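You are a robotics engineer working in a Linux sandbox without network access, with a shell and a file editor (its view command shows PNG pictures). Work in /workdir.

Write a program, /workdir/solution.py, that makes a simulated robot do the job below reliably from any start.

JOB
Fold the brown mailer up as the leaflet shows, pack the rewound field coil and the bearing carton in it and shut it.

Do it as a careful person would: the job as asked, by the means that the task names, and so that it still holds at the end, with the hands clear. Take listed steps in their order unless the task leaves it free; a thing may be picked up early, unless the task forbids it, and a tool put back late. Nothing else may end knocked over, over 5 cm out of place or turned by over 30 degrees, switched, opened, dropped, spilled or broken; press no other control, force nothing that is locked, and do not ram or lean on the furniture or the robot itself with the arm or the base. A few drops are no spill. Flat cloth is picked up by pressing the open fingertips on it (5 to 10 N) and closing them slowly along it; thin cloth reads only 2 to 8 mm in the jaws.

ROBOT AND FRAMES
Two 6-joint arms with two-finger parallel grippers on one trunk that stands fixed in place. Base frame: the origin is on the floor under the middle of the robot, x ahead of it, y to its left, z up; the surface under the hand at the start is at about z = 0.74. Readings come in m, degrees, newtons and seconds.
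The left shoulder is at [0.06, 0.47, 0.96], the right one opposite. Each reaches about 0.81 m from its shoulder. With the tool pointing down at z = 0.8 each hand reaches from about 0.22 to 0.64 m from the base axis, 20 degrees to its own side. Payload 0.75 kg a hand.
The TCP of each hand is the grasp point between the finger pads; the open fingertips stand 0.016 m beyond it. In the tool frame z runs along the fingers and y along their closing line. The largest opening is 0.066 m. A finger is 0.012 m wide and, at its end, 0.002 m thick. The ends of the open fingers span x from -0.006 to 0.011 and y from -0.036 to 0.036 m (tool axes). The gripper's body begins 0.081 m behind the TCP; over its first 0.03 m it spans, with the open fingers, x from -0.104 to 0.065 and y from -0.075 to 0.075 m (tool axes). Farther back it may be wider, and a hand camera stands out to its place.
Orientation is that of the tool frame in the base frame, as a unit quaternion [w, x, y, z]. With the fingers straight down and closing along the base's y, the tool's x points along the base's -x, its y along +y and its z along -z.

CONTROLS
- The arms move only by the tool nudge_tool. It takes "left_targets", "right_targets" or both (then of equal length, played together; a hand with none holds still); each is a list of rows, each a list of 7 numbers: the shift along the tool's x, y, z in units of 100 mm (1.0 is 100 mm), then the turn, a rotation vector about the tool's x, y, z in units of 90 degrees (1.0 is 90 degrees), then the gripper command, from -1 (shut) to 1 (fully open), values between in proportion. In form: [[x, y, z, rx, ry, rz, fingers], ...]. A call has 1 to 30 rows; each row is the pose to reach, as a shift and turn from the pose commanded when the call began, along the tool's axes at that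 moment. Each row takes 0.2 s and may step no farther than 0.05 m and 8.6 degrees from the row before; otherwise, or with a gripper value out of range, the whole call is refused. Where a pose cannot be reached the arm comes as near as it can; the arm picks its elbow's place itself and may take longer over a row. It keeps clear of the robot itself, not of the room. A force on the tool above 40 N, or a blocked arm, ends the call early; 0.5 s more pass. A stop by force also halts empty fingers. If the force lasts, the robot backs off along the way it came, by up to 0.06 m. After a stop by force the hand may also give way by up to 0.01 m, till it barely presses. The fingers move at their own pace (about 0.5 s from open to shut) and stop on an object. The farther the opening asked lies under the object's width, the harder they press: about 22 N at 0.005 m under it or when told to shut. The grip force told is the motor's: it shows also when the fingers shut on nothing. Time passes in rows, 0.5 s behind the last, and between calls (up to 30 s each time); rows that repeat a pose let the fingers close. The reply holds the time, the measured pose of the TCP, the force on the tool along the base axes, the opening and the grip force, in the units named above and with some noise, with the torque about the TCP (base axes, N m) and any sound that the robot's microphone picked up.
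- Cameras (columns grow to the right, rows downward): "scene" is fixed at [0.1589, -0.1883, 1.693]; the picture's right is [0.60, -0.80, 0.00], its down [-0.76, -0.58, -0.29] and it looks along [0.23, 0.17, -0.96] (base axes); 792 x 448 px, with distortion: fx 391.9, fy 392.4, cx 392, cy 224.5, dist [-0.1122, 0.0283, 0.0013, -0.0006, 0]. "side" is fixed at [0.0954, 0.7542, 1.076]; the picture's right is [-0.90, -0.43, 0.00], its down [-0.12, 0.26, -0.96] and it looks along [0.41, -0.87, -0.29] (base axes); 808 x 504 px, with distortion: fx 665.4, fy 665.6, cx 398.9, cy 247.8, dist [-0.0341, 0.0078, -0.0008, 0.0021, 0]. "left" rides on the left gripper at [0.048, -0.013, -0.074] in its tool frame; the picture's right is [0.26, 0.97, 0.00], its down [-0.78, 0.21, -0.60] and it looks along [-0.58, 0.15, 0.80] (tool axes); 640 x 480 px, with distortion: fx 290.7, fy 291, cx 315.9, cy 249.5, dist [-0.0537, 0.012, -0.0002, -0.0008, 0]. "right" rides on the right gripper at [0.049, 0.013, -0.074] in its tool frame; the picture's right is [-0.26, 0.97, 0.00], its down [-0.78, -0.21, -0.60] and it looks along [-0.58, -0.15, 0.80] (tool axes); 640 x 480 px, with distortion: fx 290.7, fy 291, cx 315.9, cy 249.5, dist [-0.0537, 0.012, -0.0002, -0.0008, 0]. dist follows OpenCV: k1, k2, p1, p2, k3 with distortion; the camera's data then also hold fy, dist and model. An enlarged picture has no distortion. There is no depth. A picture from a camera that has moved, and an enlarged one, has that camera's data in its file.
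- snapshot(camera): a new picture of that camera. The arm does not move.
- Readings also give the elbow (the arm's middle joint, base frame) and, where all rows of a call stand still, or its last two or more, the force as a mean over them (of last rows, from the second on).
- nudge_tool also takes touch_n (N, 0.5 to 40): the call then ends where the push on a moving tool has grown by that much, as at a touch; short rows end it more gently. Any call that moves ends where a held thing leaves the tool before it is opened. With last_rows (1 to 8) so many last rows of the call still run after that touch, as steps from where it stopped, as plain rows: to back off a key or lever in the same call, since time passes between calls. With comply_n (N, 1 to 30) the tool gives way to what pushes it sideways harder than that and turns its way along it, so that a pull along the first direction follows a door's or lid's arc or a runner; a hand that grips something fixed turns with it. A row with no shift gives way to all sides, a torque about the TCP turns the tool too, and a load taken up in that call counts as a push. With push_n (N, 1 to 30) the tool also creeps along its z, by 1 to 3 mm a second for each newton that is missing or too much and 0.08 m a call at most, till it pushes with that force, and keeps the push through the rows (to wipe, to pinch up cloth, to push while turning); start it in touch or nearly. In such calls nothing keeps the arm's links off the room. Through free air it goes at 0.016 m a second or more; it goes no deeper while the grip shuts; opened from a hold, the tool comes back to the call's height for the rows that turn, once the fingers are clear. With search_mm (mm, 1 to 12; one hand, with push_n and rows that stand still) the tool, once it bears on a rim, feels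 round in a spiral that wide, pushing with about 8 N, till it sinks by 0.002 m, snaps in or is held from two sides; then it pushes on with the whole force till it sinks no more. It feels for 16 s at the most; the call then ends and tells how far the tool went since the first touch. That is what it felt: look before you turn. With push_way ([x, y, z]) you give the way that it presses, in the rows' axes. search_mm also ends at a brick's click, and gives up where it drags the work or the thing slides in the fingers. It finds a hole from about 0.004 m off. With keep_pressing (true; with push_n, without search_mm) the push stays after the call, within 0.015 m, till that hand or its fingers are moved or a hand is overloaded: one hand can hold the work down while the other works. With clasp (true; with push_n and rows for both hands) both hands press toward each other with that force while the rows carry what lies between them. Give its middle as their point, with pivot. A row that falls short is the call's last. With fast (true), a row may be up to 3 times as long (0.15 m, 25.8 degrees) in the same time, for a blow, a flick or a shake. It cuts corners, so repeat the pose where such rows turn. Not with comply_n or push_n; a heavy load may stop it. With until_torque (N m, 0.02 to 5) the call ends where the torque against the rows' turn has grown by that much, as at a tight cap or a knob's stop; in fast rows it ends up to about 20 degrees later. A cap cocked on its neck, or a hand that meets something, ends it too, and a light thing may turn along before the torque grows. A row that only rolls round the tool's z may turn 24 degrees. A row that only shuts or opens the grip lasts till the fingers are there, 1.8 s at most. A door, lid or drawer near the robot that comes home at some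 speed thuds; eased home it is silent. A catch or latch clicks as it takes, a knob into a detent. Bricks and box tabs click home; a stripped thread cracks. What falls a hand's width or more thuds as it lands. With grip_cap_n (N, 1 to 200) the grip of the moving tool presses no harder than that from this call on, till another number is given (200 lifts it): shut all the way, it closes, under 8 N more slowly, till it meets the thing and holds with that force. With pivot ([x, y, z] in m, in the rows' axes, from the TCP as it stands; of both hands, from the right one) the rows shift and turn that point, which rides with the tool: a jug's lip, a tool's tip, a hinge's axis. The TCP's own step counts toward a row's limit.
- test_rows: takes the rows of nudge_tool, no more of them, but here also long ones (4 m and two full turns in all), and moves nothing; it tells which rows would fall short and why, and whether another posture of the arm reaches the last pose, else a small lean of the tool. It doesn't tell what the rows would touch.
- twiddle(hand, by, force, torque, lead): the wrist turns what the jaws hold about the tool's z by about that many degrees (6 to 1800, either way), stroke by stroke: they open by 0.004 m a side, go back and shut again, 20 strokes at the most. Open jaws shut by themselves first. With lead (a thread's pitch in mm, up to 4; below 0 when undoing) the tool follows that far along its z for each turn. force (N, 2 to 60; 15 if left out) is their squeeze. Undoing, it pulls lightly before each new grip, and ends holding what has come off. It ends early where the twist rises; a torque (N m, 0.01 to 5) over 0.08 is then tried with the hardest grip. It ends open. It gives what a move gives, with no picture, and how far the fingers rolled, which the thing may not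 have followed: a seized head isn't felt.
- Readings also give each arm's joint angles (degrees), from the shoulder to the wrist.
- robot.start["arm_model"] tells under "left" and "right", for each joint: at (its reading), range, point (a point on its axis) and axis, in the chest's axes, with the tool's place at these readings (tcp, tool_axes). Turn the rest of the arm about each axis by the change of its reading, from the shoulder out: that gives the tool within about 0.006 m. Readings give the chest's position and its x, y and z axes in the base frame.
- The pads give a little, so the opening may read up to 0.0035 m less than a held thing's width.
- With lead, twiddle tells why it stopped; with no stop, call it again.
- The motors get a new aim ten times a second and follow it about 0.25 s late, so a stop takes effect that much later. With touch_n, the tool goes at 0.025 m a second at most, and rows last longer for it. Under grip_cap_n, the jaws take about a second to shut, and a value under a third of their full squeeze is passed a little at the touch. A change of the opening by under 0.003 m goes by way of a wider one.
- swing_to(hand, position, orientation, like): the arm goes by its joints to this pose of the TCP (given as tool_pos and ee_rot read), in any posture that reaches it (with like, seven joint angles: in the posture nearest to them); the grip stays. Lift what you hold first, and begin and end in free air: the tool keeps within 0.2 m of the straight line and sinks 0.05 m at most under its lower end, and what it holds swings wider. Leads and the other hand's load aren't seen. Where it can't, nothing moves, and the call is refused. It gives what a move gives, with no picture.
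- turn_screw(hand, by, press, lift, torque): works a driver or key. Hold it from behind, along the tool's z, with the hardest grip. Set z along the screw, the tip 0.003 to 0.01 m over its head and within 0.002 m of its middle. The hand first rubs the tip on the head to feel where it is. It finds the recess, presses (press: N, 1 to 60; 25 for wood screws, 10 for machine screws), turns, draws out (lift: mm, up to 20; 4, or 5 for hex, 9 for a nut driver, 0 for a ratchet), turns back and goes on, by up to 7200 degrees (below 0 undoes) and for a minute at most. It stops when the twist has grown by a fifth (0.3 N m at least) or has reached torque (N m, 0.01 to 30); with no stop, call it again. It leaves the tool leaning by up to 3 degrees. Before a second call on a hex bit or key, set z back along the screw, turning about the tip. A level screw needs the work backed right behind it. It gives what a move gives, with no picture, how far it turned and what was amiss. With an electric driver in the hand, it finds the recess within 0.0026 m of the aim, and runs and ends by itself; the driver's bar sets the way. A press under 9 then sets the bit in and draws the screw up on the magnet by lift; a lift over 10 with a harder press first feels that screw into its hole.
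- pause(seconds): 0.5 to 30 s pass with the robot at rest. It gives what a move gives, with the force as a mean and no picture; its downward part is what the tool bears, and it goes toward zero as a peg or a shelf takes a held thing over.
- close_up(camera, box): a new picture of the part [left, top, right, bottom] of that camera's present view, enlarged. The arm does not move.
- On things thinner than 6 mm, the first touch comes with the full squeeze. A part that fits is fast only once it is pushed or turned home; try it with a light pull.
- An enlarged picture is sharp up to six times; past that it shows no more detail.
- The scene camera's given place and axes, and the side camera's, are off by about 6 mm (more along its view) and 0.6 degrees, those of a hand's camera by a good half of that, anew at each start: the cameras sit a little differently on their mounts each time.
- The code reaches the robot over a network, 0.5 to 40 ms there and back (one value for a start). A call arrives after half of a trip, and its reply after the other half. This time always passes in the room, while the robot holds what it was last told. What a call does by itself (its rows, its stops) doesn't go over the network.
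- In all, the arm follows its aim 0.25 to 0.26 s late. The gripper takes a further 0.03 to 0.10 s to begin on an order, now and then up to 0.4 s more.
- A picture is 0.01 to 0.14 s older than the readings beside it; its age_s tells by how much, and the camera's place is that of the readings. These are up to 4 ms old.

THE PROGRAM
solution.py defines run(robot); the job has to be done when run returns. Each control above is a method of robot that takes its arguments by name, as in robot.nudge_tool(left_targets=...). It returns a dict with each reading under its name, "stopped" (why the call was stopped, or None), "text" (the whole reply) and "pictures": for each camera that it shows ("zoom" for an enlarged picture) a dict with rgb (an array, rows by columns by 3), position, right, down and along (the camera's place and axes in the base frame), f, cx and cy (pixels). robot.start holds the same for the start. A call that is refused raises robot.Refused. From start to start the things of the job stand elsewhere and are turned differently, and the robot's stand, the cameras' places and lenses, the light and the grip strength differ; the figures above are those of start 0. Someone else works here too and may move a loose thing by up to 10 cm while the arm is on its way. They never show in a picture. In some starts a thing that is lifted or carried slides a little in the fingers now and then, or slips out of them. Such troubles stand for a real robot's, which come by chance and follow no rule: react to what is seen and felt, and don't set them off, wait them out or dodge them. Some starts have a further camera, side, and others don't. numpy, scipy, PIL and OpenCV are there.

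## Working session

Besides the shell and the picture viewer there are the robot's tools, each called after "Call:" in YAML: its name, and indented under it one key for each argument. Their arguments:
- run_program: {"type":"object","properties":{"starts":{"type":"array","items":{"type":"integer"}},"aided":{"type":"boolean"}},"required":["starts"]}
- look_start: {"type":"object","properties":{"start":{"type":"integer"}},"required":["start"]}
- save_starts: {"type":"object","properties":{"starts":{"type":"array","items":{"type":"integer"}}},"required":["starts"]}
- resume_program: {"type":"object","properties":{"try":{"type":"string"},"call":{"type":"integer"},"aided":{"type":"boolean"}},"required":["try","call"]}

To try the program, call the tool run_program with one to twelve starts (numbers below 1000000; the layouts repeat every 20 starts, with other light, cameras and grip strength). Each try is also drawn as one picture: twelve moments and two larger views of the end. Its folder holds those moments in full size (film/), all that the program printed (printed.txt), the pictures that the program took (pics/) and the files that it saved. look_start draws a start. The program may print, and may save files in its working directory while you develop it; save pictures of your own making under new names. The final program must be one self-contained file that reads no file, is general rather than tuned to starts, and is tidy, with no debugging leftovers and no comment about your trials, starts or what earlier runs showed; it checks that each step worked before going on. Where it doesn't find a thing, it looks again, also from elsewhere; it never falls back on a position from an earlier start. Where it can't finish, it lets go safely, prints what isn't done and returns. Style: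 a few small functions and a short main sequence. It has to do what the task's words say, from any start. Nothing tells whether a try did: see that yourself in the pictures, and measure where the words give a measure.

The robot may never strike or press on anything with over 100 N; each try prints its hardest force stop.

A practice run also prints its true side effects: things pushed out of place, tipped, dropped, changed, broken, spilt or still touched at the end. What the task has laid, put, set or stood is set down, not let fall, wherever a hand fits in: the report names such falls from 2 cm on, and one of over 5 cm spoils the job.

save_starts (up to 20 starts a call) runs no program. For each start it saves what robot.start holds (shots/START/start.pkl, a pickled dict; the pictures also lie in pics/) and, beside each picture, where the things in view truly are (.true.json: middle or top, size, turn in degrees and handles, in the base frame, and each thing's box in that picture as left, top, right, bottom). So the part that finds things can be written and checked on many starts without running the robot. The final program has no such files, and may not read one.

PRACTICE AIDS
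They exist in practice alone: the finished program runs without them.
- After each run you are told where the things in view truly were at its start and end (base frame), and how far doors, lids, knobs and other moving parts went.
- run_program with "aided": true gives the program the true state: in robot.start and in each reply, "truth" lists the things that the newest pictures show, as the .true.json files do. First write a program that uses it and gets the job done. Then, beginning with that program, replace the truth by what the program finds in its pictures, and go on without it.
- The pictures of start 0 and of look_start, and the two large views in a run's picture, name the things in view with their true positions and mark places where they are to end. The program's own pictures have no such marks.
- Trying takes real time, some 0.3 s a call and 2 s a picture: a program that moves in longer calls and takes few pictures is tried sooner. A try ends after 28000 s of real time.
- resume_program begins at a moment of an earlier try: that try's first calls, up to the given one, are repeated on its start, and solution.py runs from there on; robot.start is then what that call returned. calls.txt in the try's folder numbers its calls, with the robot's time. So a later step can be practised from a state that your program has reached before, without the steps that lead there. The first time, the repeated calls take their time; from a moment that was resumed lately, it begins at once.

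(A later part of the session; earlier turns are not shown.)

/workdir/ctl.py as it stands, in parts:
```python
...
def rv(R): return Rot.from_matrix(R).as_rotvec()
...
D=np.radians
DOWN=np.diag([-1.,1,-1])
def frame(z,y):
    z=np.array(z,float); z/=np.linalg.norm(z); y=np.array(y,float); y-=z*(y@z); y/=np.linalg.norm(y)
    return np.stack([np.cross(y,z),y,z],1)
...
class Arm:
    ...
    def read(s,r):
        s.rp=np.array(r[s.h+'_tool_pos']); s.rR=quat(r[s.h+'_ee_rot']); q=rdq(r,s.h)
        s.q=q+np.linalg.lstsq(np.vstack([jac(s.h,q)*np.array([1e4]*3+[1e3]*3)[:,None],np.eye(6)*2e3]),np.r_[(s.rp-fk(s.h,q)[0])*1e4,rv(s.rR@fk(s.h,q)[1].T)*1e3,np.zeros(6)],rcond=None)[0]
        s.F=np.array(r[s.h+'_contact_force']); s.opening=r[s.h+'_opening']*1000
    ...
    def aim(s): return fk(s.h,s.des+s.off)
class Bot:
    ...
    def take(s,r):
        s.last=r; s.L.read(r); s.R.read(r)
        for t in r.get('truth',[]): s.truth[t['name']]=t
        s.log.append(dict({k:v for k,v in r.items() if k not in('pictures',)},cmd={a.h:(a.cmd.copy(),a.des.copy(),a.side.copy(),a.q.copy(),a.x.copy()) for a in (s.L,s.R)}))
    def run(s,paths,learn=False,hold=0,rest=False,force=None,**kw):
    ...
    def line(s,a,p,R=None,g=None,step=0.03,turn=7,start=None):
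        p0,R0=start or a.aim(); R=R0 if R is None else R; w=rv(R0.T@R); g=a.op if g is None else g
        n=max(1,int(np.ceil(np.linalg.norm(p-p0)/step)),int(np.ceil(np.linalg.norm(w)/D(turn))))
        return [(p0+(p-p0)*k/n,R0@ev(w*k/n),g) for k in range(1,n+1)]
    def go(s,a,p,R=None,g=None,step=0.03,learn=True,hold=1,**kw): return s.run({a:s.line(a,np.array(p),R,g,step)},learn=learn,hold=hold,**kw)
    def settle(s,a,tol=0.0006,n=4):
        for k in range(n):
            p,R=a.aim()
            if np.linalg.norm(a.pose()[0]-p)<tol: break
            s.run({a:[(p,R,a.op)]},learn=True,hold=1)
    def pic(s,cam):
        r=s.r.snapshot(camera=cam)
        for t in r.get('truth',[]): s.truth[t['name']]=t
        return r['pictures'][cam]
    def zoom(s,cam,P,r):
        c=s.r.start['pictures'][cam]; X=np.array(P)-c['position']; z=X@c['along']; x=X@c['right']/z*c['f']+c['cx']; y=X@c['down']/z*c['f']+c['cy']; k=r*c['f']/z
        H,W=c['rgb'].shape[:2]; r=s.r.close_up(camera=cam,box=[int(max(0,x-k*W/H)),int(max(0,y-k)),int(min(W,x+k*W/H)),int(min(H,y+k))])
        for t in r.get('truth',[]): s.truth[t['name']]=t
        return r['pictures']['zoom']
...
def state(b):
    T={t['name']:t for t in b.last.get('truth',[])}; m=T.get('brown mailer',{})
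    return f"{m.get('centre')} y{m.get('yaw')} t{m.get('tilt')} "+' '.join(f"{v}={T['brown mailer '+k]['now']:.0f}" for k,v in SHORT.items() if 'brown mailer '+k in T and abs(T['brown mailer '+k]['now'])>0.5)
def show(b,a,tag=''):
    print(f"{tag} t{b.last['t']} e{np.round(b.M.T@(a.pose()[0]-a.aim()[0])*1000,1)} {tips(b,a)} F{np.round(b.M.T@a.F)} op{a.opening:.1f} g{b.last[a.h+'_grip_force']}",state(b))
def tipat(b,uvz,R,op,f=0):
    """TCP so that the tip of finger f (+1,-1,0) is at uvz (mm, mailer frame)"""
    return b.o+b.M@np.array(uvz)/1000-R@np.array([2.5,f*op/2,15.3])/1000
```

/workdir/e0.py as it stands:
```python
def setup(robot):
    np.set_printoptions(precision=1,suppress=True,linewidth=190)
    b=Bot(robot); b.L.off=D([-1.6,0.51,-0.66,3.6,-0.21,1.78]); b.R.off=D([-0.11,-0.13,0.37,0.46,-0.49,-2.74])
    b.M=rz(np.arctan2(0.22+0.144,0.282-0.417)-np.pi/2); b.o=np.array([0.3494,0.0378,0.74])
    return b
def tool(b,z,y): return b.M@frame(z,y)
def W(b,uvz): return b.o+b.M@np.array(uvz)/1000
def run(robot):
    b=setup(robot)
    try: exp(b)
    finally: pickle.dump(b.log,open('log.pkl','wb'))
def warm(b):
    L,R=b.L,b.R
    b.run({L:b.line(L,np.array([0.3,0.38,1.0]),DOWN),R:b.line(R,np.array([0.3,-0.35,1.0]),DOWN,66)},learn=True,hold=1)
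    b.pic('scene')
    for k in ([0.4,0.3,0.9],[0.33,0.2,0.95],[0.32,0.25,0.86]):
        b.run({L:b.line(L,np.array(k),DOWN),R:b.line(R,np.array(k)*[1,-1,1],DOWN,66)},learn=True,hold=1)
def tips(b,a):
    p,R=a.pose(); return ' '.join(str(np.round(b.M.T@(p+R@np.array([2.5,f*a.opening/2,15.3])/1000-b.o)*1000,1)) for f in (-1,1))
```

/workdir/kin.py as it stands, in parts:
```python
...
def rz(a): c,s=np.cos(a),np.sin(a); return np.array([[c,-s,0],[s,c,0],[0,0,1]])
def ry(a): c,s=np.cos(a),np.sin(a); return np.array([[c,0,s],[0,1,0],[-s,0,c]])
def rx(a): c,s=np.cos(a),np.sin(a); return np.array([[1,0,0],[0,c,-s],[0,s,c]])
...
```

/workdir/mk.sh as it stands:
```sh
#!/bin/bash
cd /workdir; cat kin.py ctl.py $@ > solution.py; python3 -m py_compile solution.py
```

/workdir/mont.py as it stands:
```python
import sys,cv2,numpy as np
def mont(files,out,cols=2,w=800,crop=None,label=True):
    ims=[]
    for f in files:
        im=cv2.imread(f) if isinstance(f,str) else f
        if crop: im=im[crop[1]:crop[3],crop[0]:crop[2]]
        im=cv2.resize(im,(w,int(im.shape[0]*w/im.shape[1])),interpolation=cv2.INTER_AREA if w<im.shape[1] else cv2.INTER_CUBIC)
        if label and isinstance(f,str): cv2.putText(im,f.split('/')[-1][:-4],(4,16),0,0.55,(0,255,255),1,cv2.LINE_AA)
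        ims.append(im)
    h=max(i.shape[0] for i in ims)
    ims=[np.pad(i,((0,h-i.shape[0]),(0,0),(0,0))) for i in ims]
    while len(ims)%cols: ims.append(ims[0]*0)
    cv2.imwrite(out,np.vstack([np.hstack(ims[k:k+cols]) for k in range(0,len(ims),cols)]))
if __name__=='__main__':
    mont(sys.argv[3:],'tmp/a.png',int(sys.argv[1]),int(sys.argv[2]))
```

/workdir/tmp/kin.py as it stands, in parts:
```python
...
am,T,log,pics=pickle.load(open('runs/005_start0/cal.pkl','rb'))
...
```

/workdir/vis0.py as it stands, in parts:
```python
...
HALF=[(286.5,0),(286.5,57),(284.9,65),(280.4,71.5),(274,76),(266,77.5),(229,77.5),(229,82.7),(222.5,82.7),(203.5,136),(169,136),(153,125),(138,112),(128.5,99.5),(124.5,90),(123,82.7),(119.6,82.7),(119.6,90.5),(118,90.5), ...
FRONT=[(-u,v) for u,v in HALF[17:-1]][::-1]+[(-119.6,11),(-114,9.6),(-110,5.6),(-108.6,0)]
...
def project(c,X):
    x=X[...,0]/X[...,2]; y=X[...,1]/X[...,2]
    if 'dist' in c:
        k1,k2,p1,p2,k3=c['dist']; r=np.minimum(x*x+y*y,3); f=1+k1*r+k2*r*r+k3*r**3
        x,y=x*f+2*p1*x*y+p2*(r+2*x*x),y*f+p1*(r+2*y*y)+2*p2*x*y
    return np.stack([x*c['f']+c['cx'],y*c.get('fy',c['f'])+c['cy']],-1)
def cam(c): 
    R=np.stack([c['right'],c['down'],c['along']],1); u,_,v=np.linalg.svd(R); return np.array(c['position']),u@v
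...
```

Call:
run_program:
  starts: [0]
  aided: true

```text
start 0: the program ran to its end; ended at 47 s after 43 calls; force stops 0; side effects: none; picture: runs/012_start0/film.png
truly, at the start (base frame, m): brown mailer middle [0.349, 0.038, 0.741], turned -70.0 degrees; rewound field coil middle [0.471, -0.202, 0.748], turned -18.0 degrees; brown mailer inside top [0.353, 0.039, 0.743], turned -70.0 degrees; bearing carton middle [0.356, -0.248, 0.748], turned -115.0 degrees; brown mailer right inner wall middle [0.417, -0.144, 0.741], turned to 0.0 degrees (shut 90.0, open 0.0); brown mailer right wall top middle [0.405, -0.112, 0.741], turned to 0.0 degrees (shut 90.0, open 0.0); brown mailer right front ear middle [0.308, -0.1, 0.741], turned to -0.0 degrees (shut 90.0, open 0.0); brown mailer right outer wall middle [0.393, -0.08, 0.741], turned to -0.0 degrees (shut 90.0, open 0.0); brown mailer left outer wall middle [0.306, 0.155, 0.741], turned to -0.0 degrees (shut 90.0, open 0.0); brown mailer left back ear middle [0.391, 0.176, 0.741], turned to 0.0 degrees (shut 90.0, open 0.0); brown mailer left wall top middle [0.294, 0.188, 0.741], turned to 0.0 degrees (shut 90.0, open 0.0); brown mailer back wall middle [0.432, 0.068, 0.741], turned to -0.0 degrees (shut 90.0, open 0.0); brown mailer left front ear middle [0.228, 0.115, 0.741], turned to -0.0 degrees (shut 90.0, open 0.0); brown mailer front wall middle [0.267, 0.007, 0.741], turned to 0.0 degrees (shut 90.0, open 0.0); brown mailer left inner wall middle [0.282, 0.22, 0.741], turned to 0.0 degrees (shut 90.0, open 0.0); brown mailer right back ear middle [0.47, -0.04, 0.741], turned to 0.0 degrees (shut 90.0, open 0.0)
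truly, at the end (base frame, m): brown mailer middle [0.351, 0.034, 0.742], turned -70.0 degrees; rewound field coil middle [0.471, -0.202, 0.748], turned -18.0 degrees; brown mailer inside top [0.355, 0.035, 0.743], turned -70.0 degrees; bearing carton middle [0.356, -0.248, 0.748], turned -115.0 degrees; brown mailer left front ear middle [0.231, 0.111, 0.749], turned to 18.0 degrees (shut 90.0, open 0.0); brown mailer left wall top middle [0.297, 0.184, 0.742], turned to -0.0 degrees (shut 90.0, open 0.0); brown mailer left inner wall middle [0.285, 0.217, 0.742], turned to -0.0 degrees (shut 90.0, open 0.0); brown mailer left outer wall middle [0.309, 0.152, 0.742], turned to 0.2 degrees (shut 90.0, open 0.0); brown mailer right inner wall middle [0.418, -0.148, 0.742], turned to 0.0 degrees (shut 90.0, open 0.0); brown mailer right front ear middle [0.309, -0.104, 0.742], turned to 0.0 degrees (shut 90.0, open 0.0); brown mailer front wall middle [0.269, 0.004, 0.742], turned to 0.0 degrees (shut 90.0, open 0.0); brown mailer right wall top middle [0.406, -0.116, 0.742], turned to 0.0 degrees (shut 90.0, open 0.0); brown mailer left back ear middle [0.394, 0.171, 0.748], turned to 14.6 degrees (shut 90.0, open 0.0); brown mailer right outer wall middle [0.394, -0.083, 0.742], turned to 0.0 degrees (shut 90.0, open 0.0); red link plug middle [0.31, 0.349, 0.762], turned -90.0 degrees; brown mailer back wall middle [0.434, 0.064, 0.742], turned to -0.0 degrees (shut 90.0, open 0.0)
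truly, parts that move: brown mailer right inner wall turns from 90 (shut) to 0 (open) degrees: 0 at the start, 0 to 0 on the way, 0 at the end; brown mailer right wall top turns from 90 (shut) to 0 (open) degrees: 0 at the start, 0 to 0 on the way, 0 at the end; brown mailer right front ear turns from 90 (shut) to 0 (open) degrees: -0 at the start, -0 to -0 on the way, 0 at the end; brown mailer right outer wall turns from 90 (shut) to 0 (open) degrees: -0 at the start, -0 to -0 on the way, 0 at the end; brown mailer left outer wall turns from 90 (shut) to 0 (open) degrees: -0 at the start, -0 to 0.2 on the way, 0.2 at the end; brown mailer left back ear turns from 90 (shut) to 0 (open) degrees: 0 at the start, 0 to 38.9 on the way, 14.6 at the end; brown mailer left wall top turns from 90 (shut) to 0 (open) degrees: 0 at the start, 0 to 0 on the way, -0 at the end; brown mailer back wall turns from 90 (shut) to 0 (open) degrees: -0 at the start, -0 to -0 on the way, -0 at the end
above t18.6 e[-0.7 -0.4  0.2] [81.3 84.8  8.1] [ 81.2 145.4   5. ] F[-1.  1. -3.] op60.7 g0.0 [0.349, 0.038, 0.741] y-70.0 t0 
down t20.0 e[-0.8  0.4  0.8] [81.  85.3  3.7] [ 81.4 146.6   0.8] F[ 1. -2. 15.] op61.4 g1.1 [0.349, 0.037, 0.742] y-70.0 t0 
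shut t20.9 e[-0.7  1.1  0.7] [81.2 87.1  3.5] [ 81.5 146.3   0.7] F[-1.  3. 18.] op59.2 g6.2 [0.349, 0.038, 0.742] y-70.0 t0 
rot 20 t22.3 e[-0.9 -0.9 -0.3] [80.8 87.4  3.8] [ 81.2 138.   21.7] F[-4. 10. 17.] op53.7 g7.0 [0.349, 0.039, 0.742] y-70.0 t0 lbe=24
rot 35 t23.7 e[-0.6 -0.5 -1. ] [81.  87.8  4.2] [ 81.3 131.1  33.8] F[-2.  6. 18.] op52.5 g6.5 [0.349, 0.039, 0.742] y-70.0 t0 lbe=39
open t25.0 e[0.1 0.1 2.7] [81.9 84.   4.1] [ 82.3 136.6  41.2] F[-6. 15. 10.] op64.4 g0.1 [0.351, 0.036, 0.742] y-70.0 t0 lbe=15
off t26.4 e[-2.2 -0.4 -5.4] [ 79.6 112.8  55.6] [ 80.  166.7  93.6] F[  5. -12.  -5.] op66.0 g0.1 [0.35, 0.037, 0.742] y-70.0 t0 lbe=15
off t28.1 e[-0.4  0.5  0.2] [ 81.6 128.9  97.5] [ 81.7 194.9  97.3] F[  5. -10.  -3.] op66.0 g0.1 [0.35, 0.037, 0.742] y-70.0 t0 lbe=15
above t37.1 e[ 0.   1.9 -0.7] [-81.9  87.1   7.2] [-82.  147.8   4.3] F[-0. -8. -5.] op60.8 g0.1 [0.35, 0.037, 0.742] y-70.0 t0 lbe=15
down t38.5 e[-0.   2.4  1.1] [-82.   87.2   3.9] [-82.1 148.6   1. ] F[-0.  6.  8.] op61.5 g0.7 [0.35, 0.037, 0.742] y-70.0 t0 lbe=15
shut t39.4 e[-0.1  1.4  1.1] [-82.1  89.8   3.8] [-82.1 144.1   1.2] F[-1.  4.  5.] op54.4 g1.6 [0.349, 0.038, 0.742] y-70.0 t0 lbe=15
rot 20 t41.1 e[0.  0.6 0.5] [-82.   90.2   4.1] [-81.8 138.7  21.6] F[-1. 10.  9.] op51.5 g3.9 [0.35, 0.037, 0.742] y-70.0 t0 lfe=23 lbe=15
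rot 42 t42.7 e[-0.   0.7  0.2] [-82.   90.7   4.6] [-82.  127.8  38.2] F[-2. 13. 12.] op50.0 g3.2 [0.35, 0.037, 0.742] y-70.0 t0 lfe=45 lbe=15
open t44.0 e[0.2 1.1 4.4] [-81.9  86.6   4.4] [-81.8 133.   47.2] F[-1.  9. 13.] op63.1 g0.1 [0.352, 0.034, 0.742] y-70.0 t0 lfe=18 lbe=15
off t45.4 e[ 0.1 -0.7 -2.3] [-81.8 113.6  56.8] [-81.9 162.2 101. ] F[  1. -13.  -6.] op65.7 g0.0 [0.351, 0.034, 0.742] y-70.0 t0 lfe=18 lbe=15
off t47.3 e[ 0.1 -0.8  0.9] [-82.  124.6  98.2] [-81.9 190.3  98.1] F[ 1. -9. -2.] op65.7 g0.0 [0.351, 0.034, 0.742] y-70.0 t0 lfe=18 lbe=15
```

```bash
cd /workdir
cat > e2.py <<'E'
def clamp(b,a,u,cap,fz,top):
    g=61; T=lambda t: b.M@rx(D(t))@frame([0,0,-1],[0,1,0]); t0=-3; Rl=T(t0); f=np.array([0,0,-fz])
    b.go(a,tipat(b,[u,85,30],Rl,g,-1),Rl,g,grip_cap_n=200); b.settle(a)
    b.go(a,tipat(b,[u,85,8],Rl,g,-1),step=0.01); b.settle(a)
    b.go(a,tipat(b,[u,85,3],Rl,g,-1),step=0.003,learn=False,force=f,rest=True)
    b.go(a,a.aim()[0],g=0,hold=0,learn=False,grip_cap_n=cap,force=f,rest=True)
    g=a.opening; v=85+(61-g)/2
    b.run({a:[(tipat(b,[u,v,3],T(th),g,-1),T(th),0) for th in np.linspace(4,top,7)]},force=f); show(b,a,f'rot')
    b.go(a,a.aim()[0],g=66,hold=0,learn=False); show(b,a,'open')
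    b.go(a,a.aim()[0]+b.M@[0,0.03,0.06])
    b.go(a,a.aim()[0]+b.M@[0,0.03,0.02],T(0))
def ang(b,n): return {t['name']:t for t in b.last['truth']}['brown mailer '+n]['now']
def exp(b):
    L,R=b.L,b.R
    warm(b)
    clamp(b,L,82,8,10,40); u=85
    Rr=tool(b,[0,0.8,-1],[1,0,0])
    b.go(R,tipat(b,[60,-60,30],Rr,0),Rr,50); b.settle(R)
    b.go(R,tipat(b,[60,-60,6],Rr,0),learn=False,step=0.01,rest=True,force=np.array([0,0,-8]))
    b.zoom('side',W(b,[u,90,30]),0.1); n='left back ear'
    Rl=tool(b,[0,-1,-1.1],[1,0,0])
    arc=lambda th,r: (tipat(b,[u,90+r*np.cos(D(th))+6*np.sin(D(th)),2+r*np.sin(D(th))-6*np.cos(D(th))],Rl,0),Rl,0)
    b.go(L,tipat(b,[u,160,60],Rl,0),Rl,0,grip_cap_n=200)
    for top,wait in ((70,0),(90,0),(90,0),(90,20),(120,0),(150,0),(175,0),(175,0),(175,20)):
        a=ang(b,n); a0=a-12
        if a<30: b.go(L,tipat(b,[u,160,6],Rl,0)); b.go(L,tipat(b,[u,140,6],Rl,0)); a0=20
        else: b.run({L:[arc(a0-10,70),arc(a0,45)]})
        b.run({L:[arc(th,43) for th in np.linspace(a0,top,12)]},hold=1); p=ang(b,n); F=b.M.T@L.F
        if wait: b.take(b.r.pause(seconds=wait))
        p2=ang(b,n)
        b.run({L:[arc(th,43) for th in np.linspace(top,max(20,top/2-25),10)]}); r=ang(b,n)
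        b.take(b.r.pause(seconds=10)); print(top,wait,'peak',p,p2,'rest',r,ang(b,n),F,state(b))
    b.zoom('side',W(b,[u,90,30]),0.1)
E
./mk.sh e0.py e2.py
```

```text
(no output)
```

Call:
run_program:
  starts: [0]
  aided: true

```text
start 0: the program ran to its end; ended at 237 s after 70 calls; force stops 0; side effects: pk mailer is still touched; picture: runs/013_start0/film.png
truly, at the start (base frame, m): brown mailer middle [0.349, 0.038, 0.741], turned -70.0 degrees; rewound field coil middle [0.471, -0.202, 0.748], turned -18.0 degrees; brown mailer inside top [0.353, 0.039, 0.743], turned -70.0 degrees; bearing carton middle [0.356, -0.248, 0.748], turned -115.0 degrees; brown mailer right inner wall middle [0.417, -0.144, 0.741], turned to 0.0 degrees (shut 90.0, open 0.0); brown mailer right wall top middle [0.405, -0.112, 0.741], turned to 0.0 degrees (shut 90.0, open 0.0); brown mailer right front ear middle [0.308, -0.1, 0.741], turned to -0.0 degrees (shut 90.0, open 0.0); brown mailer right outer wall middle [0.393, -0.08, 0.741], turned to -0.0 degrees (shut 90.0, open 0.0); brown mailer left outer wall middle [0.306, 0.155, 0.741], turned to -0.0 degrees (shut 90.0, open 0.0); brown mailer left back ear middle [0.391, 0.176, 0.741], turned to 0.0 degrees (shut 90.0, open 0.0); brown mailer left wall top middle [0.294, 0.188, 0.741], turned to 0.0 degrees (shut 90.0, open 0.0); brown mailer back wall middle [0.432, 0.068, 0.741], turned to -0.0 degrees (shut 90.0, open 0.0); brown mailer left front ear middle [0.228, 0.115, 0.741], turned to -0.0 degrees (shut 90.0, open 0.0); brown mailer front wall middle [0.267, 0.007, 0.741], turned to 0.0 degrees (shut 90.0, open 0.0); brown mailer left inner wall middle [0.282, 0.22, 0.741],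 turned to 0.0 degrees (shut 90.0, open 0.0); brown mailer right back ear middle [0.47, -0.04, 0.741], turned to 0.0 degrees (shut 90.0, open 0.0)
truly, at the end (base frame, m): brown mailer middle [0.354, 0.041, 0.741], turned -71.0 degrees; rewound field coil middle [0.471, -0.202, 0.748], turned -18.0 degrees; brown mailer inside top [0.358, 0.042, 0.743], turned -71.0 degrees; bearing carton middle [0.356, -0.248, 0.748], turned -115.0 degrees; brown mailer right back ear middle [0.473, -0.04, 0.742], turned to 0.1 degrees (shut 90.0, open 0.0); brown mailer left back ear middle [0.409, 0.148, 0.766], turned to 103.7 degrees (shut 90.0, open 0.0); brown mailer right outer wall middle [0.394, -0.077, 0.742], turned to 0.0 degrees (shut 90.0, open 0.0); brown mailer back wall middle [0.437, 0.069, 0.741], turned to 0.0 degrees (shut 90.0, open 0.0); brown mailer left outer wall middle [0.313, 0.159, 0.742], turned to 0.0 degrees (shut 90.0, open 0.0); brown mailer left wall top middle [0.302, 0.192, 0.742], turned to -0.0 degrees (shut 90.0, open 0.0); brown mailer right wall top middle [0.406, -0.11, 0.742], turned to -0.0 degrees (shut 90.0, open 0.0); brown mailer left inner wall middle [0.291, 0.224, 0.742], turned to -0.0 degrees (shut 90.0, open 0.0); brown mailer left lid wing middle [0.485, 0.197, 0.742], turned to 0.3 degrees (shut 90.0, open 0.0); brown mailer right lid wing middle [0.553, -0.002, 0.742], turned to 0.0 degrees (shut 90.0, open 0.0); brown mailer right inner wall middle [0.417, -0.143, 0.742], turned to -0.0 degrees (shut 90.0, open 0.0); brown mailer lid middle [0.519, 0.097, 0.742], turned to -0.0 degrees (shut 90.0, open 0.0)
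truly, parts that move: brown mailer right inner wall turns from 90 (shut) to 0 (open) degrees: 0 at the start, 0 to 0 on the way, -0 at the end; brown mailer right wall top turns from 90 (shut) to 0 (open) degrees: 0 at the start, 0 to 0 on the way, -0 at the end; brown mailer right front ear turns from 90 (shut) to 0 (open) degrees: -0 at the start, -0 to -0 on the way, 0 at the end; brown mailer right outer wall turns from 90 (shut) to 0 (open) degrees: -0 at the start, -0 to -0 on the way, 0 at the end; brown mailer left outer wall turns from 90 (shut) to 0 (open) degrees: -0 at the start, -0 to 0.5 on the way, 0 at the end; brown mailer left back ear turns from 90 (shut) to 0 (open) degrees: 0 at the start, 0 to 172 on the way, 103.7 at the end; brown mailer left wall top turns from 90 (shut) to 0 (open) degrees: 0 at the start, 0 to 0 on the way, -0 at the end; brown mailer back wall turns from 90 (shut) to 0 (open) degrees: -0 at the start, -0 to 0.1 on the way, 0 at the end
rot t22.4 e[-0.8  0.4 -0.2] [80.8 90.4  4.4] [ 81.  128.5  36.1] F[-1.  7. 19.] op49.6 g6.8 [0.349, 0.038, 0.742] y-70.0 t0 lbe=43
open t23.1 e[0.1 1.2 4. ] [81.8 86.5  4.1] [ 82.3 134.4  45. ] F[-5. 12. 13.] op63.1 g0.0 [0.35, 0.035, 0.742] y-70.0 t0 lbe=17
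70 0 peak 66.3 66.3 rest 25.6 23.8 [-0.9  1.7 -4.4] [0.352, 0.039, 0.741] y-71.0 t0 lbe=24
90 0 peak 85.5 85.5 rest 24.5 23.9 [-4.4  5.9  2.8] [0.353, 0.04, 0.741] y-71.0 t0 lbe=24
90 0 peak 85.1 85.1 rest 44.3 44.2 [-3.2  4.9  4.7] [0.353, 0.04, 0.741] y-71.0 t0 lbe=44
90 20 peak 84.1 86.1 rest 49.5 49.5 [-3.6  6.7  2.9] [0.354, 0.04, 0.741] y-71.0 t0 lbe=50
120 0 peak 114.6 114.6 rest 57.7 57.7 [-3.8  5.6  5.2] [0.354, 0.04, 0.741] y-71.0 t0 lbe=58
150 0 peak 144.0 144.0 rest 73.8 73.8 [-3.6  6.   4.6] [0.354, 0.041, 0.741] y-71.0 t0 lbe=74
175 0 peak 172.0 172.0 rest 89.8 89.8 [-3.8  6.3  5.4] [0.354, 0.041, 0.741] y-71.0 t0 lbe=90
175 0 peak 172.0 172.0 rest 94.5 94.5 [-2.9  5.9  5.9] [0.354, 0.041, 0.741] y-71.0 t0 lbe=94
175 20 peak 172.0 172.0 rest 103.7 103.7 [-4.   5.9  5.9] [0.354, 0.041, 0.741] y-71.0 t0 lbe=104
```

```bash
cd /workdir
python3 - <<'E'
s=open('/workdir/e2.py').read()
i=s.index("    for top,wait in")
s=s[:i]+'''    import time
    for top,wait in ((105,0),(105,0),(105,10),(105,30),(105,60),(105,120),(105,120)):
        a=ang(b,n); a0=a-12
        if a<30: b.go(L,tipat(b,[u,160,6],Rl,0)); b.go(L,tipat(b,[u,143,6],Rl,0)); b.run({L:[arc(th,52-th/8) for th in (20,30,40,50)]}); a0=60
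        else: b.run({L:[arc(a0-5,70),arc(a0,45)]})
        b.run({L:[arc(th,43) for th in np.linspace(a0,top,8)]},hold=1); p=ang(b,n); t0=time.time()
        for k in range(0,wait,30): b.take(b.r.pause(seconds=min(30,wait)))
        p2=ang(b,n); t0=time.time()-t0
        b.run({L:[arc(th,r) for th,r in zip(np.linspace(top,35,6),np.linspace(43,70,6))]}); r=ang(b,n)
        b.take(b.r.pause(seconds=5)); print(top,wait,'peak',p,p2,'rest',r,ang(b,n),round(t0,1),state(b))
    for k in range(3): b.take(b.r.pause(seconds=30)); print('recover',ang(b,n))
    Rl=tool(b,[0,0,-1],[1,0,0])
    for top in (50,25,5):
        a=ang(b,n)
        b.go(L,tipat(b,[u,120,90],Rl,0),Rl); b.go(L,tipat(b,[u,70,80],Rl,0),Rl)
        arc=lambda th,r: (tipat(b,[u,90+r*np.cos(D(th))-6*np.sin(D(th)),2+r*np.sin(D(th))+4*np.cos(D(th))],Rl,0),Rl,0)
        b.run({L:[arc(th,40) for th in np.linspace(a+20,top,10)]},hold=1); p=ang(b,n)
        b.run({L:[arc(th,40) for th in np.linspace(top,110,10)]}); b.go(L,tipat(b,[u,70,80],Rl,0),Rl); print('reverse',top,p,ang(b,n))
'''
open('/workdir/e2.py','w').write(s)
E
./mk.sh e0.py e2.py
```

```text
(no output)
```

Call:
run_program:
  starts: [0]
  aided: true

```text
start 0: the program ran to its end; ended at 580 s after 88 calls; force stops 0; side effects: pk mailer is still touched; picture: runs/014_start0/film.png
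truly, at the start (base frame, m): brown mailer middle [0.349, 0.038, 0.741], turned -70.0 degrees; rewound field coil middle [0.471, -0.202, 0.748], turned -18.0 degrees; brown mailer inside top [0.353, 0.039, 0.743], turned -70.0 degrees; bearing carton middle [0.356, -0.248, 0.748], turned -115.0 degrees; brown mailer right inner wall middle [0.417, -0.144, 0.741], turned to 0.0 degrees (shut 90.0, open 0.0); brown mailer right wall top middle [0.405, -0.112, 0.741], turned to 0.0 degrees (shut 90.0, open 0.0); brown mailer right front ear middle [0.308, -0.1, 0.741], turned to -0.0 degrees (shut 90.0, open 0.0); brown mailer right outer wall middle [0.393, -0.08, 0.741], turned to -0.0 degrees (shut 90.0, open 0.0); brown mailer left outer wall middle [0.306, 0.155, 0.741], turned to -0.0 degrees (shut 90.0, open 0.0); brown mailer left back ear middle [0.391, 0.176, 0.741], turned to 0.0 degrees (shut 90.0, open 0.0); brown mailer left wall top middle [0.294, 0.188, 0.741], turned to 0.0 degrees (shut 90.0, open 0.0); brown mailer back wall middle [0.432, 0.068, 0.741], turned to -0.0 degrees (shut 90.0, open 0.0); brown mailer left front ear middle [0.228, 0.115, 0.741], turned to -0.0 degrees (shut 90.0, open 0.0); brown mailer front wall middle [0.267, 0.007, 0.741], turned to 0.0 degrees (shut 90.0, open 0.0); brown mailer left inner wall middle [0.282, 0.22, 0.741], turned to 0.0 degrees (shut 90.0, open 0.0); brown mailer right back ear middle [0.47, -0.04, 0.741], turned to 0.0 degrees (shut 90.0, open 0.0)
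truly, at the end (base frame, m): brown mailer middle [0.354, 0.042, 0.741], turned -71.0 degrees; rewound field coil middle [0.471, -0.202, 0.748], turned -18.0 degrees; brown mailer inside top [0.358, 0.043, 0.743], turned -71.0 degrees; bearing carton middle [0.356, -0.248, 0.748], turned -115.0 degrees; brown mailer right back ear middle [0.474, -0.038, 0.742], turned to 0.1 degrees (shut 90.0, open 0.0); brown mailer right outer wall middle [0.395, -0.076, 0.742], turned to 0.0 degrees (shut 90.0, open 0.0); brown mailer back wall middle [0.437, 0.071, 0.741], turned to 0.0 degrees (shut 90.0, open 0.0); brown mailer left back ear middle [0.398, 0.177, 0.753], turned to 27.7 degrees (shut 90.0, open 0.0); brown mailer right wall top middle [0.407, -0.109, 0.742], turned to -0.0 degrees (shut 90.0, open 0.0); brown mailer right lid wing middle [0.554, 0.001, 0.742], turned to 0.0 degrees (shut 90.0, open 0.0); brown mailer right inner wall middle [0.418, -0.141, 0.742], turned to -0.0 degrees (shut 90.0, open 0.0); brown mailer left outer wall middle [0.312, 0.16, 0.742], turned to 0.0 degrees (shut 90.0, open 0.0); brown mailer left lid wing middle [0.484, 0.199, 0.742], turned to 0.2 degrees (shut 90.0, open 0.0); brown mailer lid middle [0.518, 0.1, 0.742], turned to -0.0 degrees (shut 90.0, open 0.0); brown mailer right front ear middle [0.31, -0.095, 0.741], turned to 0.0 degrees (shut 90.0, open 0.0); brown mailer left wall top middle [0.301, 0.193, 0.742], turned to -0.0 degrees (shut 90.0, open 0.0)
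truly, parts that move: brown mailer right inner wall turns from 90 (shut) to 0 (open) degrees: 0 at the start, 0 to 0 on the way, -0 at the end; brown mailer right wall top turns from 90 (shut) to 0 (open) degrees: 0 at the start, 0 to 0 on the way, -0 at the end; brown mailer right front ear turns from 90 (shut) to 0 (open) degrees: -0 at the start, -0 to -0 on the way, 0 at the end; brown mailer right outer wall turns from 90 (shut) to 0 (open) degrees: -0 at the start, -0 to -0 on the way, 0 at the end; brown mailer left outer wall turns from 90 (shut) to 0 (open) degrees: -0 at the start, -0 to 0.3 on the way, 0 at the end; brown mailer left back ear turns from 90 (shut) to 0 (open) degrees: 0 at the start, 0 to 107.3 on the way, 27.7 at the end; brown mailer left wall top turns from 90 (shut) to 0 (open) degrees: 0 at the start, -0.1 to 0 on the way, -0 at the end; brown mailer back wall turns from 90 (shut) to 0 (open) degrees: -0 at the start, -0 to -0 on the way, 0 at the end
rot t22.0 e[-1.2  0.  -0.7] [80.4 88.7  4.2] [ 80.6 128.7  36.7] F[-4. 12. 21.] op51.5 g5.5 [0.349, 0.039, 0.742] y-70.0 t0 lbe=44
open t22.7 e[-0.1  0.9  3.5] [81.7 85.4  4.2] [ 82.1 134.2  45.5] F[-4. 10. 11.] op63.9 g0.0 [0.35, 0.036, 0.742] y-70.0 t0 lbe=16
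105 0 peak 103.0 103.0 rest 51.3 51.3 0.0 [0.353, 0.041, 0.741] y-71.0 t0 lbe=51
105 0 peak 103.6 103.6 rest 54.1 54.1 0.0 [0.353, 0.041, 0.741] y-71.0 t0 lbe=54
105 10 peak 102.7 103.8 rest 60.3 60.3 7.6 [0.353, 0.041, 0.741] y-71.0 t0 lbe=60
105 30 peak 103.7 106.3 rest 62.3 62.3 21.3 [0.353, 0.042, 0.741] y-71.0 t0 lbe=62
105 60 peak 103.1 105.9 rest 62.3 62.3 42.0 [0.353, 0.042, 0.741] y-71.0 t0 lbe=62
105 120 peak 104.9 107.3 rest 63.0 63.0 88.6 [0.354, 0.042, 0.741] y-71.0 t0 lbe=63
105 120 peak 103.4 106.7 rest 63.0 63.0 87.5 [0.354, 0.042, 0.741] y-71.0 t0 lbe=63
recover 62.9
recover 62.9
recover 62.9
reverse 50 46.3 50.3
reverse 25 27.9 48.1
reverse 5 7.6 27.7
```

```bash
cd /workdir
cat > tmp/lay.py <<'E'
import sys,pickle,json,glob,numpy as np,cv2
sys.path.insert(0,'.')
from vis0 import *
from mont import mont
ims=[]; names={}
for s in range(20):
    st=pickle.load(open(f'shots/{s}/start.pkl','rb')); c=st['pictures']['scene']
    T=json.load(open(glob.glob(f'shots/{s}/pics/*scene.true.json')[0]))
    T=T if isinstance(T,list) else T.get('things',T)
    for t in T:
        if 'mailer ' not in t['name']: names.setdefault(t['name'],[]).append((s,t.get('centre'),t.get('yaw')))
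    p,R=cam(c); k=500
    y,x=np.meshgrid(np.arange(0.55,-0.55,-1/k),np.arange(0.9,0.05,-1/k)); P=np.stack([x,y,x*0+0.74],-1)
    m=project(c,(P-p)@R).astype('f4'); im=cv2.remap(c['rgb'][...,::-1],m[...,0],m[...,1],cv2.INTER_LINEAR)
    h=HALF+FRONT; O=np.array(h+[(u,-v) for u,v in h[::-1][1:-1]],float)/1000+[0.33,0]
    cv2.polylines(im,[np.c_[(0.55-O[:,1])*k,(0.9-O[:,0])*k].astype('i4')],True,(0,255,0),1)
    cv2.putText(im,str(s),(5,20),0,0.7,(0,255,255),2); ims.append(im)
mont(ims,'tmp/a.png',5,400)
for n,v in names.items(): print(n,len(v),v[:2])
E
python3 tmp/lay.py
```

```text
brown mailer 20 [(0, [0.349, 0.038, 0.741], -70.0), (1, [0.311, 0.044, 0.741], -75.0)]
rewound field coil 20 [(0, [0.471, -0.202, 0.748], -18.0), (1, [0.356, -0.258, 0.748], 170.0)]
bearing carton 20 [(0, [0.356, -0.248, 0.748], -115.0), (1, [0.528, -0.261, 0.748], -93.0)]
red link plug 1 [(9, [0.36, 0.299, 0.762], -90.0)]
```

View /workdir/tmp/a.png

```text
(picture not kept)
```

```bash
cd /workdir
cat > e3.py <<'E'
def exp(b):
    L,R=b.L,b.R
    b.run({L:b.line(L,np.array([0.35,0.2,0.9]),DOWN),R:b.line(R,np.array([0.35,-0.3,0.95]),DOWN,66)},learn=True,hold=1)
    def T(turn,lean,pitch): return ry(-D(pitch))@rx(-D(lean))@rz(D(turn))@np.diag([1.,-1,-1])
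    def row(a,p,Rr): p0,R0=a.cp; return [*map(float,R0.T@(p-p0)*10),*map(float,rv(R0.T@Rr)/(np.pi/2)),1.]
    first=True
    for o in ((180,0,0),(90,0,0),(270,0,0),(90,0,20),(180,0,20),(90,45,0),(90,0,-20),(10,0,0)):
        Rr=T(*o); tip=lambda x,z=0.745: np.array([x,0.06,z])-Rr[:,2]*0.0155
        pre=[row(L,tip(0.3,0.85),T((180+o[0])/2,0,0)),row(L,tip(0.3),Rr)]
        r=b.r.test_rows(left_targets=pre+[row(L,tip(x),Rr) for x in np.arange(0.29,0.12,-0.01)])
        print(o,r['text'][:(900 if first else 260)]); first=False
    for tl,tr in ((180,180),(90,270),(270,90)):
        RL,RR=T(tl,0,0),T(tr,0,0)
        r=b.r.test_rows(left_targets=[row(L,np.array([0.28,y,0.85]),RL) for y in np.arange(0.15,0.0,-0.005)[:29]],right_targets=[row(R,np.array([0.28,-y,0.85]),RR) for y in np.arange(0.15,0.0,-0.005)[:29]])
        print(tl,tr,r['text'][:260])
    b.pic('scene')
    b.go(L,[0.3,0.25,0.9],T(90,60,0)); b.pic('left'); b.pic('side')
    b.go(L,[0.3,0.2,0.9],T(0,0,0)); b.pic('left'); b.zoom('side',[0.3,0.2,0.97],0.13)
    b.go(L,[0.3,0.2,0.9],T(110,0,0)); b.zoom('side',[0.3,0.2,0.97],0.13)
    b.go(L,[0.3,0.2,0.9],T(200,0,0)); b.zoom('side',[0.3,0.2,0.97],0.13)
E
./mk.sh e0.py e3.py
```

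```text
(no output)
```

Call:
run_program:
  starts: [0]
  aided: true

```text
start 0: the program ran to its end; ended at 18 s after 23 calls; force stops 0; side effects: none; picture: runs/015_start0/film.png
truly, at the start (base frame, m): brown mailer middle [0.349, 0.038, 0.741], turned -70.0 degrees; rewound field coil middle [0.471, -0.202, 0.748], turned -18.0 degrees; brown mailer inside top [0.353, 0.039, 0.743], turned -70.0 degrees; bearing carton middle [0.356, -0.248, 0.748], turned -115.0 degrees; brown mailer right inner wall middle [0.417, -0.144, 0.741], turned to 0.0 degrees (shut 90.0, open 0.0); brown mailer right wall top middle [0.405, -0.112, 0.741], turned to 0.0 degrees (shut 90.0, open 0.0); brown mailer right front ear middle [0.308, -0.1, 0.741], turned to -0.0 degrees (shut 90.0, open 0.0); brown mailer right outer wall middle [0.393, -0.08, 0.741], turned to -0.0 degrees (shut 90.0, open 0.0); brown mailer left outer wall middle [0.306, 0.155, 0.741], turned to -0.0 degrees (shut 90.0, open 0.0); brown mailer left back ear middle [0.391, 0.176, 0.741], turned to 0.0 degrees (shut 90.0, open 0.0); brown mailer left wall top middle [0.294, 0.188, 0.741], turned to 0.0 degrees (shut 90.0, open 0.0); brown mailer back wall middle [0.432, 0.068, 0.741], turned to -0.0 degrees (shut 90.0, open 0.0); brown mailer left front ear middle [0.228, 0.115, 0.741], turned to -0.0 degrees (shut 90.0, open 0.0); brown mailer front wall middle [0.267, 0.007, 0.741], turned to 0.0 degrees (shut 90.0, open 0.0); brown mailer left inner wall middle [0.282, 0.22, 0.741], turned to 0.0 degrees (shut 90.0, open 0.0); brown mailer right back ear middle [0.47, -0.04, 0.741], turned to 0.0 degrees (shut 90.0, open 0.0)
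truly, at the end (base frame, m): brown mailer middle [0.349, 0.038, 0.741], turned -70.0 degrees; rewound field coil middle [0.471, -0.202, 0.748], turned -18.0 degrees; brown mailer inside top [0.353, 0.039, 0.743], turned -70.0 degrees; bearing carton middle [0.356, -0.248, 0.748], turned -115.0 degrees; brown mailer left wall top middle [0.294, 0.188, 0.741], turned to 0.0 degrees (shut 90.0, open 0.0); brown mailer left inner wall middle [0.282, 0.22, 0.741], turned to 0.0 degrees (shut 90.0, open 0.0); brown mailer left outer wall middle [0.306, 0.155, 0.741], turned to -0.0 degrees (shut 90.0, open 0.0); brown mailer left back ear middle [0.391, 0.176, 0.741], turned to 0.0 degrees (shut 90.0, open 0.0); brown mailer left front ear middle [0.228, 0.115, 0.741], turned to -0.0 degrees (shut 90.0, open 0.0); red link plug middle [0.31, 0.349, 0.762], turned -90.0 degrees; yellow pilot lamp middle [0.37, 0.351, 0.763], turned -90.0 degrees; brown mailer left lid wing middle [0.477, 0.197, 0.741], turned to 0.0 degrees (shut 90.0, open 0.0); blue link plug middle [0.31, 0.395, 0.762], turned -90.0 degrees; brown mailer back wall middle [0.432, 0.068, 0.741], turned to -0.0 degrees (shut 90.0, open 0.0); red pilot lamp middle [0.37, 0.395, 0.763], turned -90.0 degrees; brown mailer front wall middle [0.267, 0.007, 0.741], turned to 0.0 degrees (shut 90.0, open 0.0)
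truly, parts that move: brown mailer right inner wall turns from 90 (shut) to 0 (open) degrees: 0 at the start, 0 to 0 on the way, 0 at the end; brown mailer right wall top turns from 90 (shut) to 0 (open) degrees: 0 at the start, 0 to 0 on the way, 0 at the end; brown mailer right front ear turns from 90 (shut) to 0 (open) degrees: -0 at the start, -0 to -0 on the way, -0 at the end; brown mailer right outer wall turns from 90 (shut) to 0 (open) degrees: -0 at the start, -0 to -0 on the way, -0 at the end; brown mailer left outer wall turns from 90 (shut) to 0 (open) degrees: -0 at the start, -0 to -0 on the way, -0 at the end; brown mailer left back ear turns from 90 (shut) to 0 (open) degrees: 0 at the start, 0 to 0 on the way, 0 at the end; brown mailer left wall top turns from 90 (shut) to 0 (open) degrees: 0 at the start, 0 to 0 on the way, 0 at the end; brown mailer back wall turns from 90 (shut) to 0 (open) degrees: -0 at the start, -0 to -0 on the way, -0 at the end
(180, 0, 0) left hand would fall short: row 13, 14, 15, 16, 17, 18, 19 (row 13: the arm would meet the robot's body; short by 0.011 m and 0.0 degrees; no clear posture reaches the last pose from here)
(90, 0, 0) left hand would fall short: row 9, 10, 11, 12, 13, 14, 15, 16, 17, 18, 19 (row 9: the arm would meet the robot's body; short by 0.004 m and 0.0 degrees; no clear posture reaches the last pose from here)
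(270, 0, 0) left hand would fall short: row 9, 10, 11, 12, 13, 14, 15, 16, 17, 18, 19 (row 9: the arm would meet the robot's body; short by 0.004 m and 0.0 degrees; no clear posture reaches the last pose from here)
(90, 0, 20) left hand would fall short: row 5, 6, 7, 8, 9, 10, 11, 12, 13, 14, 15, 16, 17, 18, 19 (row 5: the arm would meet the robot's body; short by 0.012 m and 0.0 degrees; no clear posture reaches the last pose from here)
(180, 0, 20) left hand would fall short: row 6, 7, 8, 9, 10, 11, 12, 13, 14, 15, 16, 17, 18, 19 (row 6: the arm would meet the robot's body; short by 0.009 m and 0.0 degrees; no clear posture reaches the last pose from here)
(90, 45, 0) left hand would fall short: row 8, 9, 10, 11, 12, 13, 14, 15, 16, 17, 18, 19 (row 8: the arm would meet the robot's body; short by 0.01 m and 0.0 degrees; no clear posture reaches the last pose from here)
(90, 0, -20) left hand would fall short: row 12, 13, 14, 15, 16, 17, 18, 19 (row 12: the arm would meet the robot's body; short by 0.01 m and 0.0 degrees; no clear posture reaches the last pose from here)
(10, 0, 0) left hand would fall short: row 12, 13, 14, 15, 16, 17, 18, 19 (row 12: the arm would meet the robot's body; short by 0.01 m and 0.0 degrees; no clear posture reaches the last pose from here)
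180 180 every row is in reach
90 270 every row is in reach
270 90 every row is in reach
```

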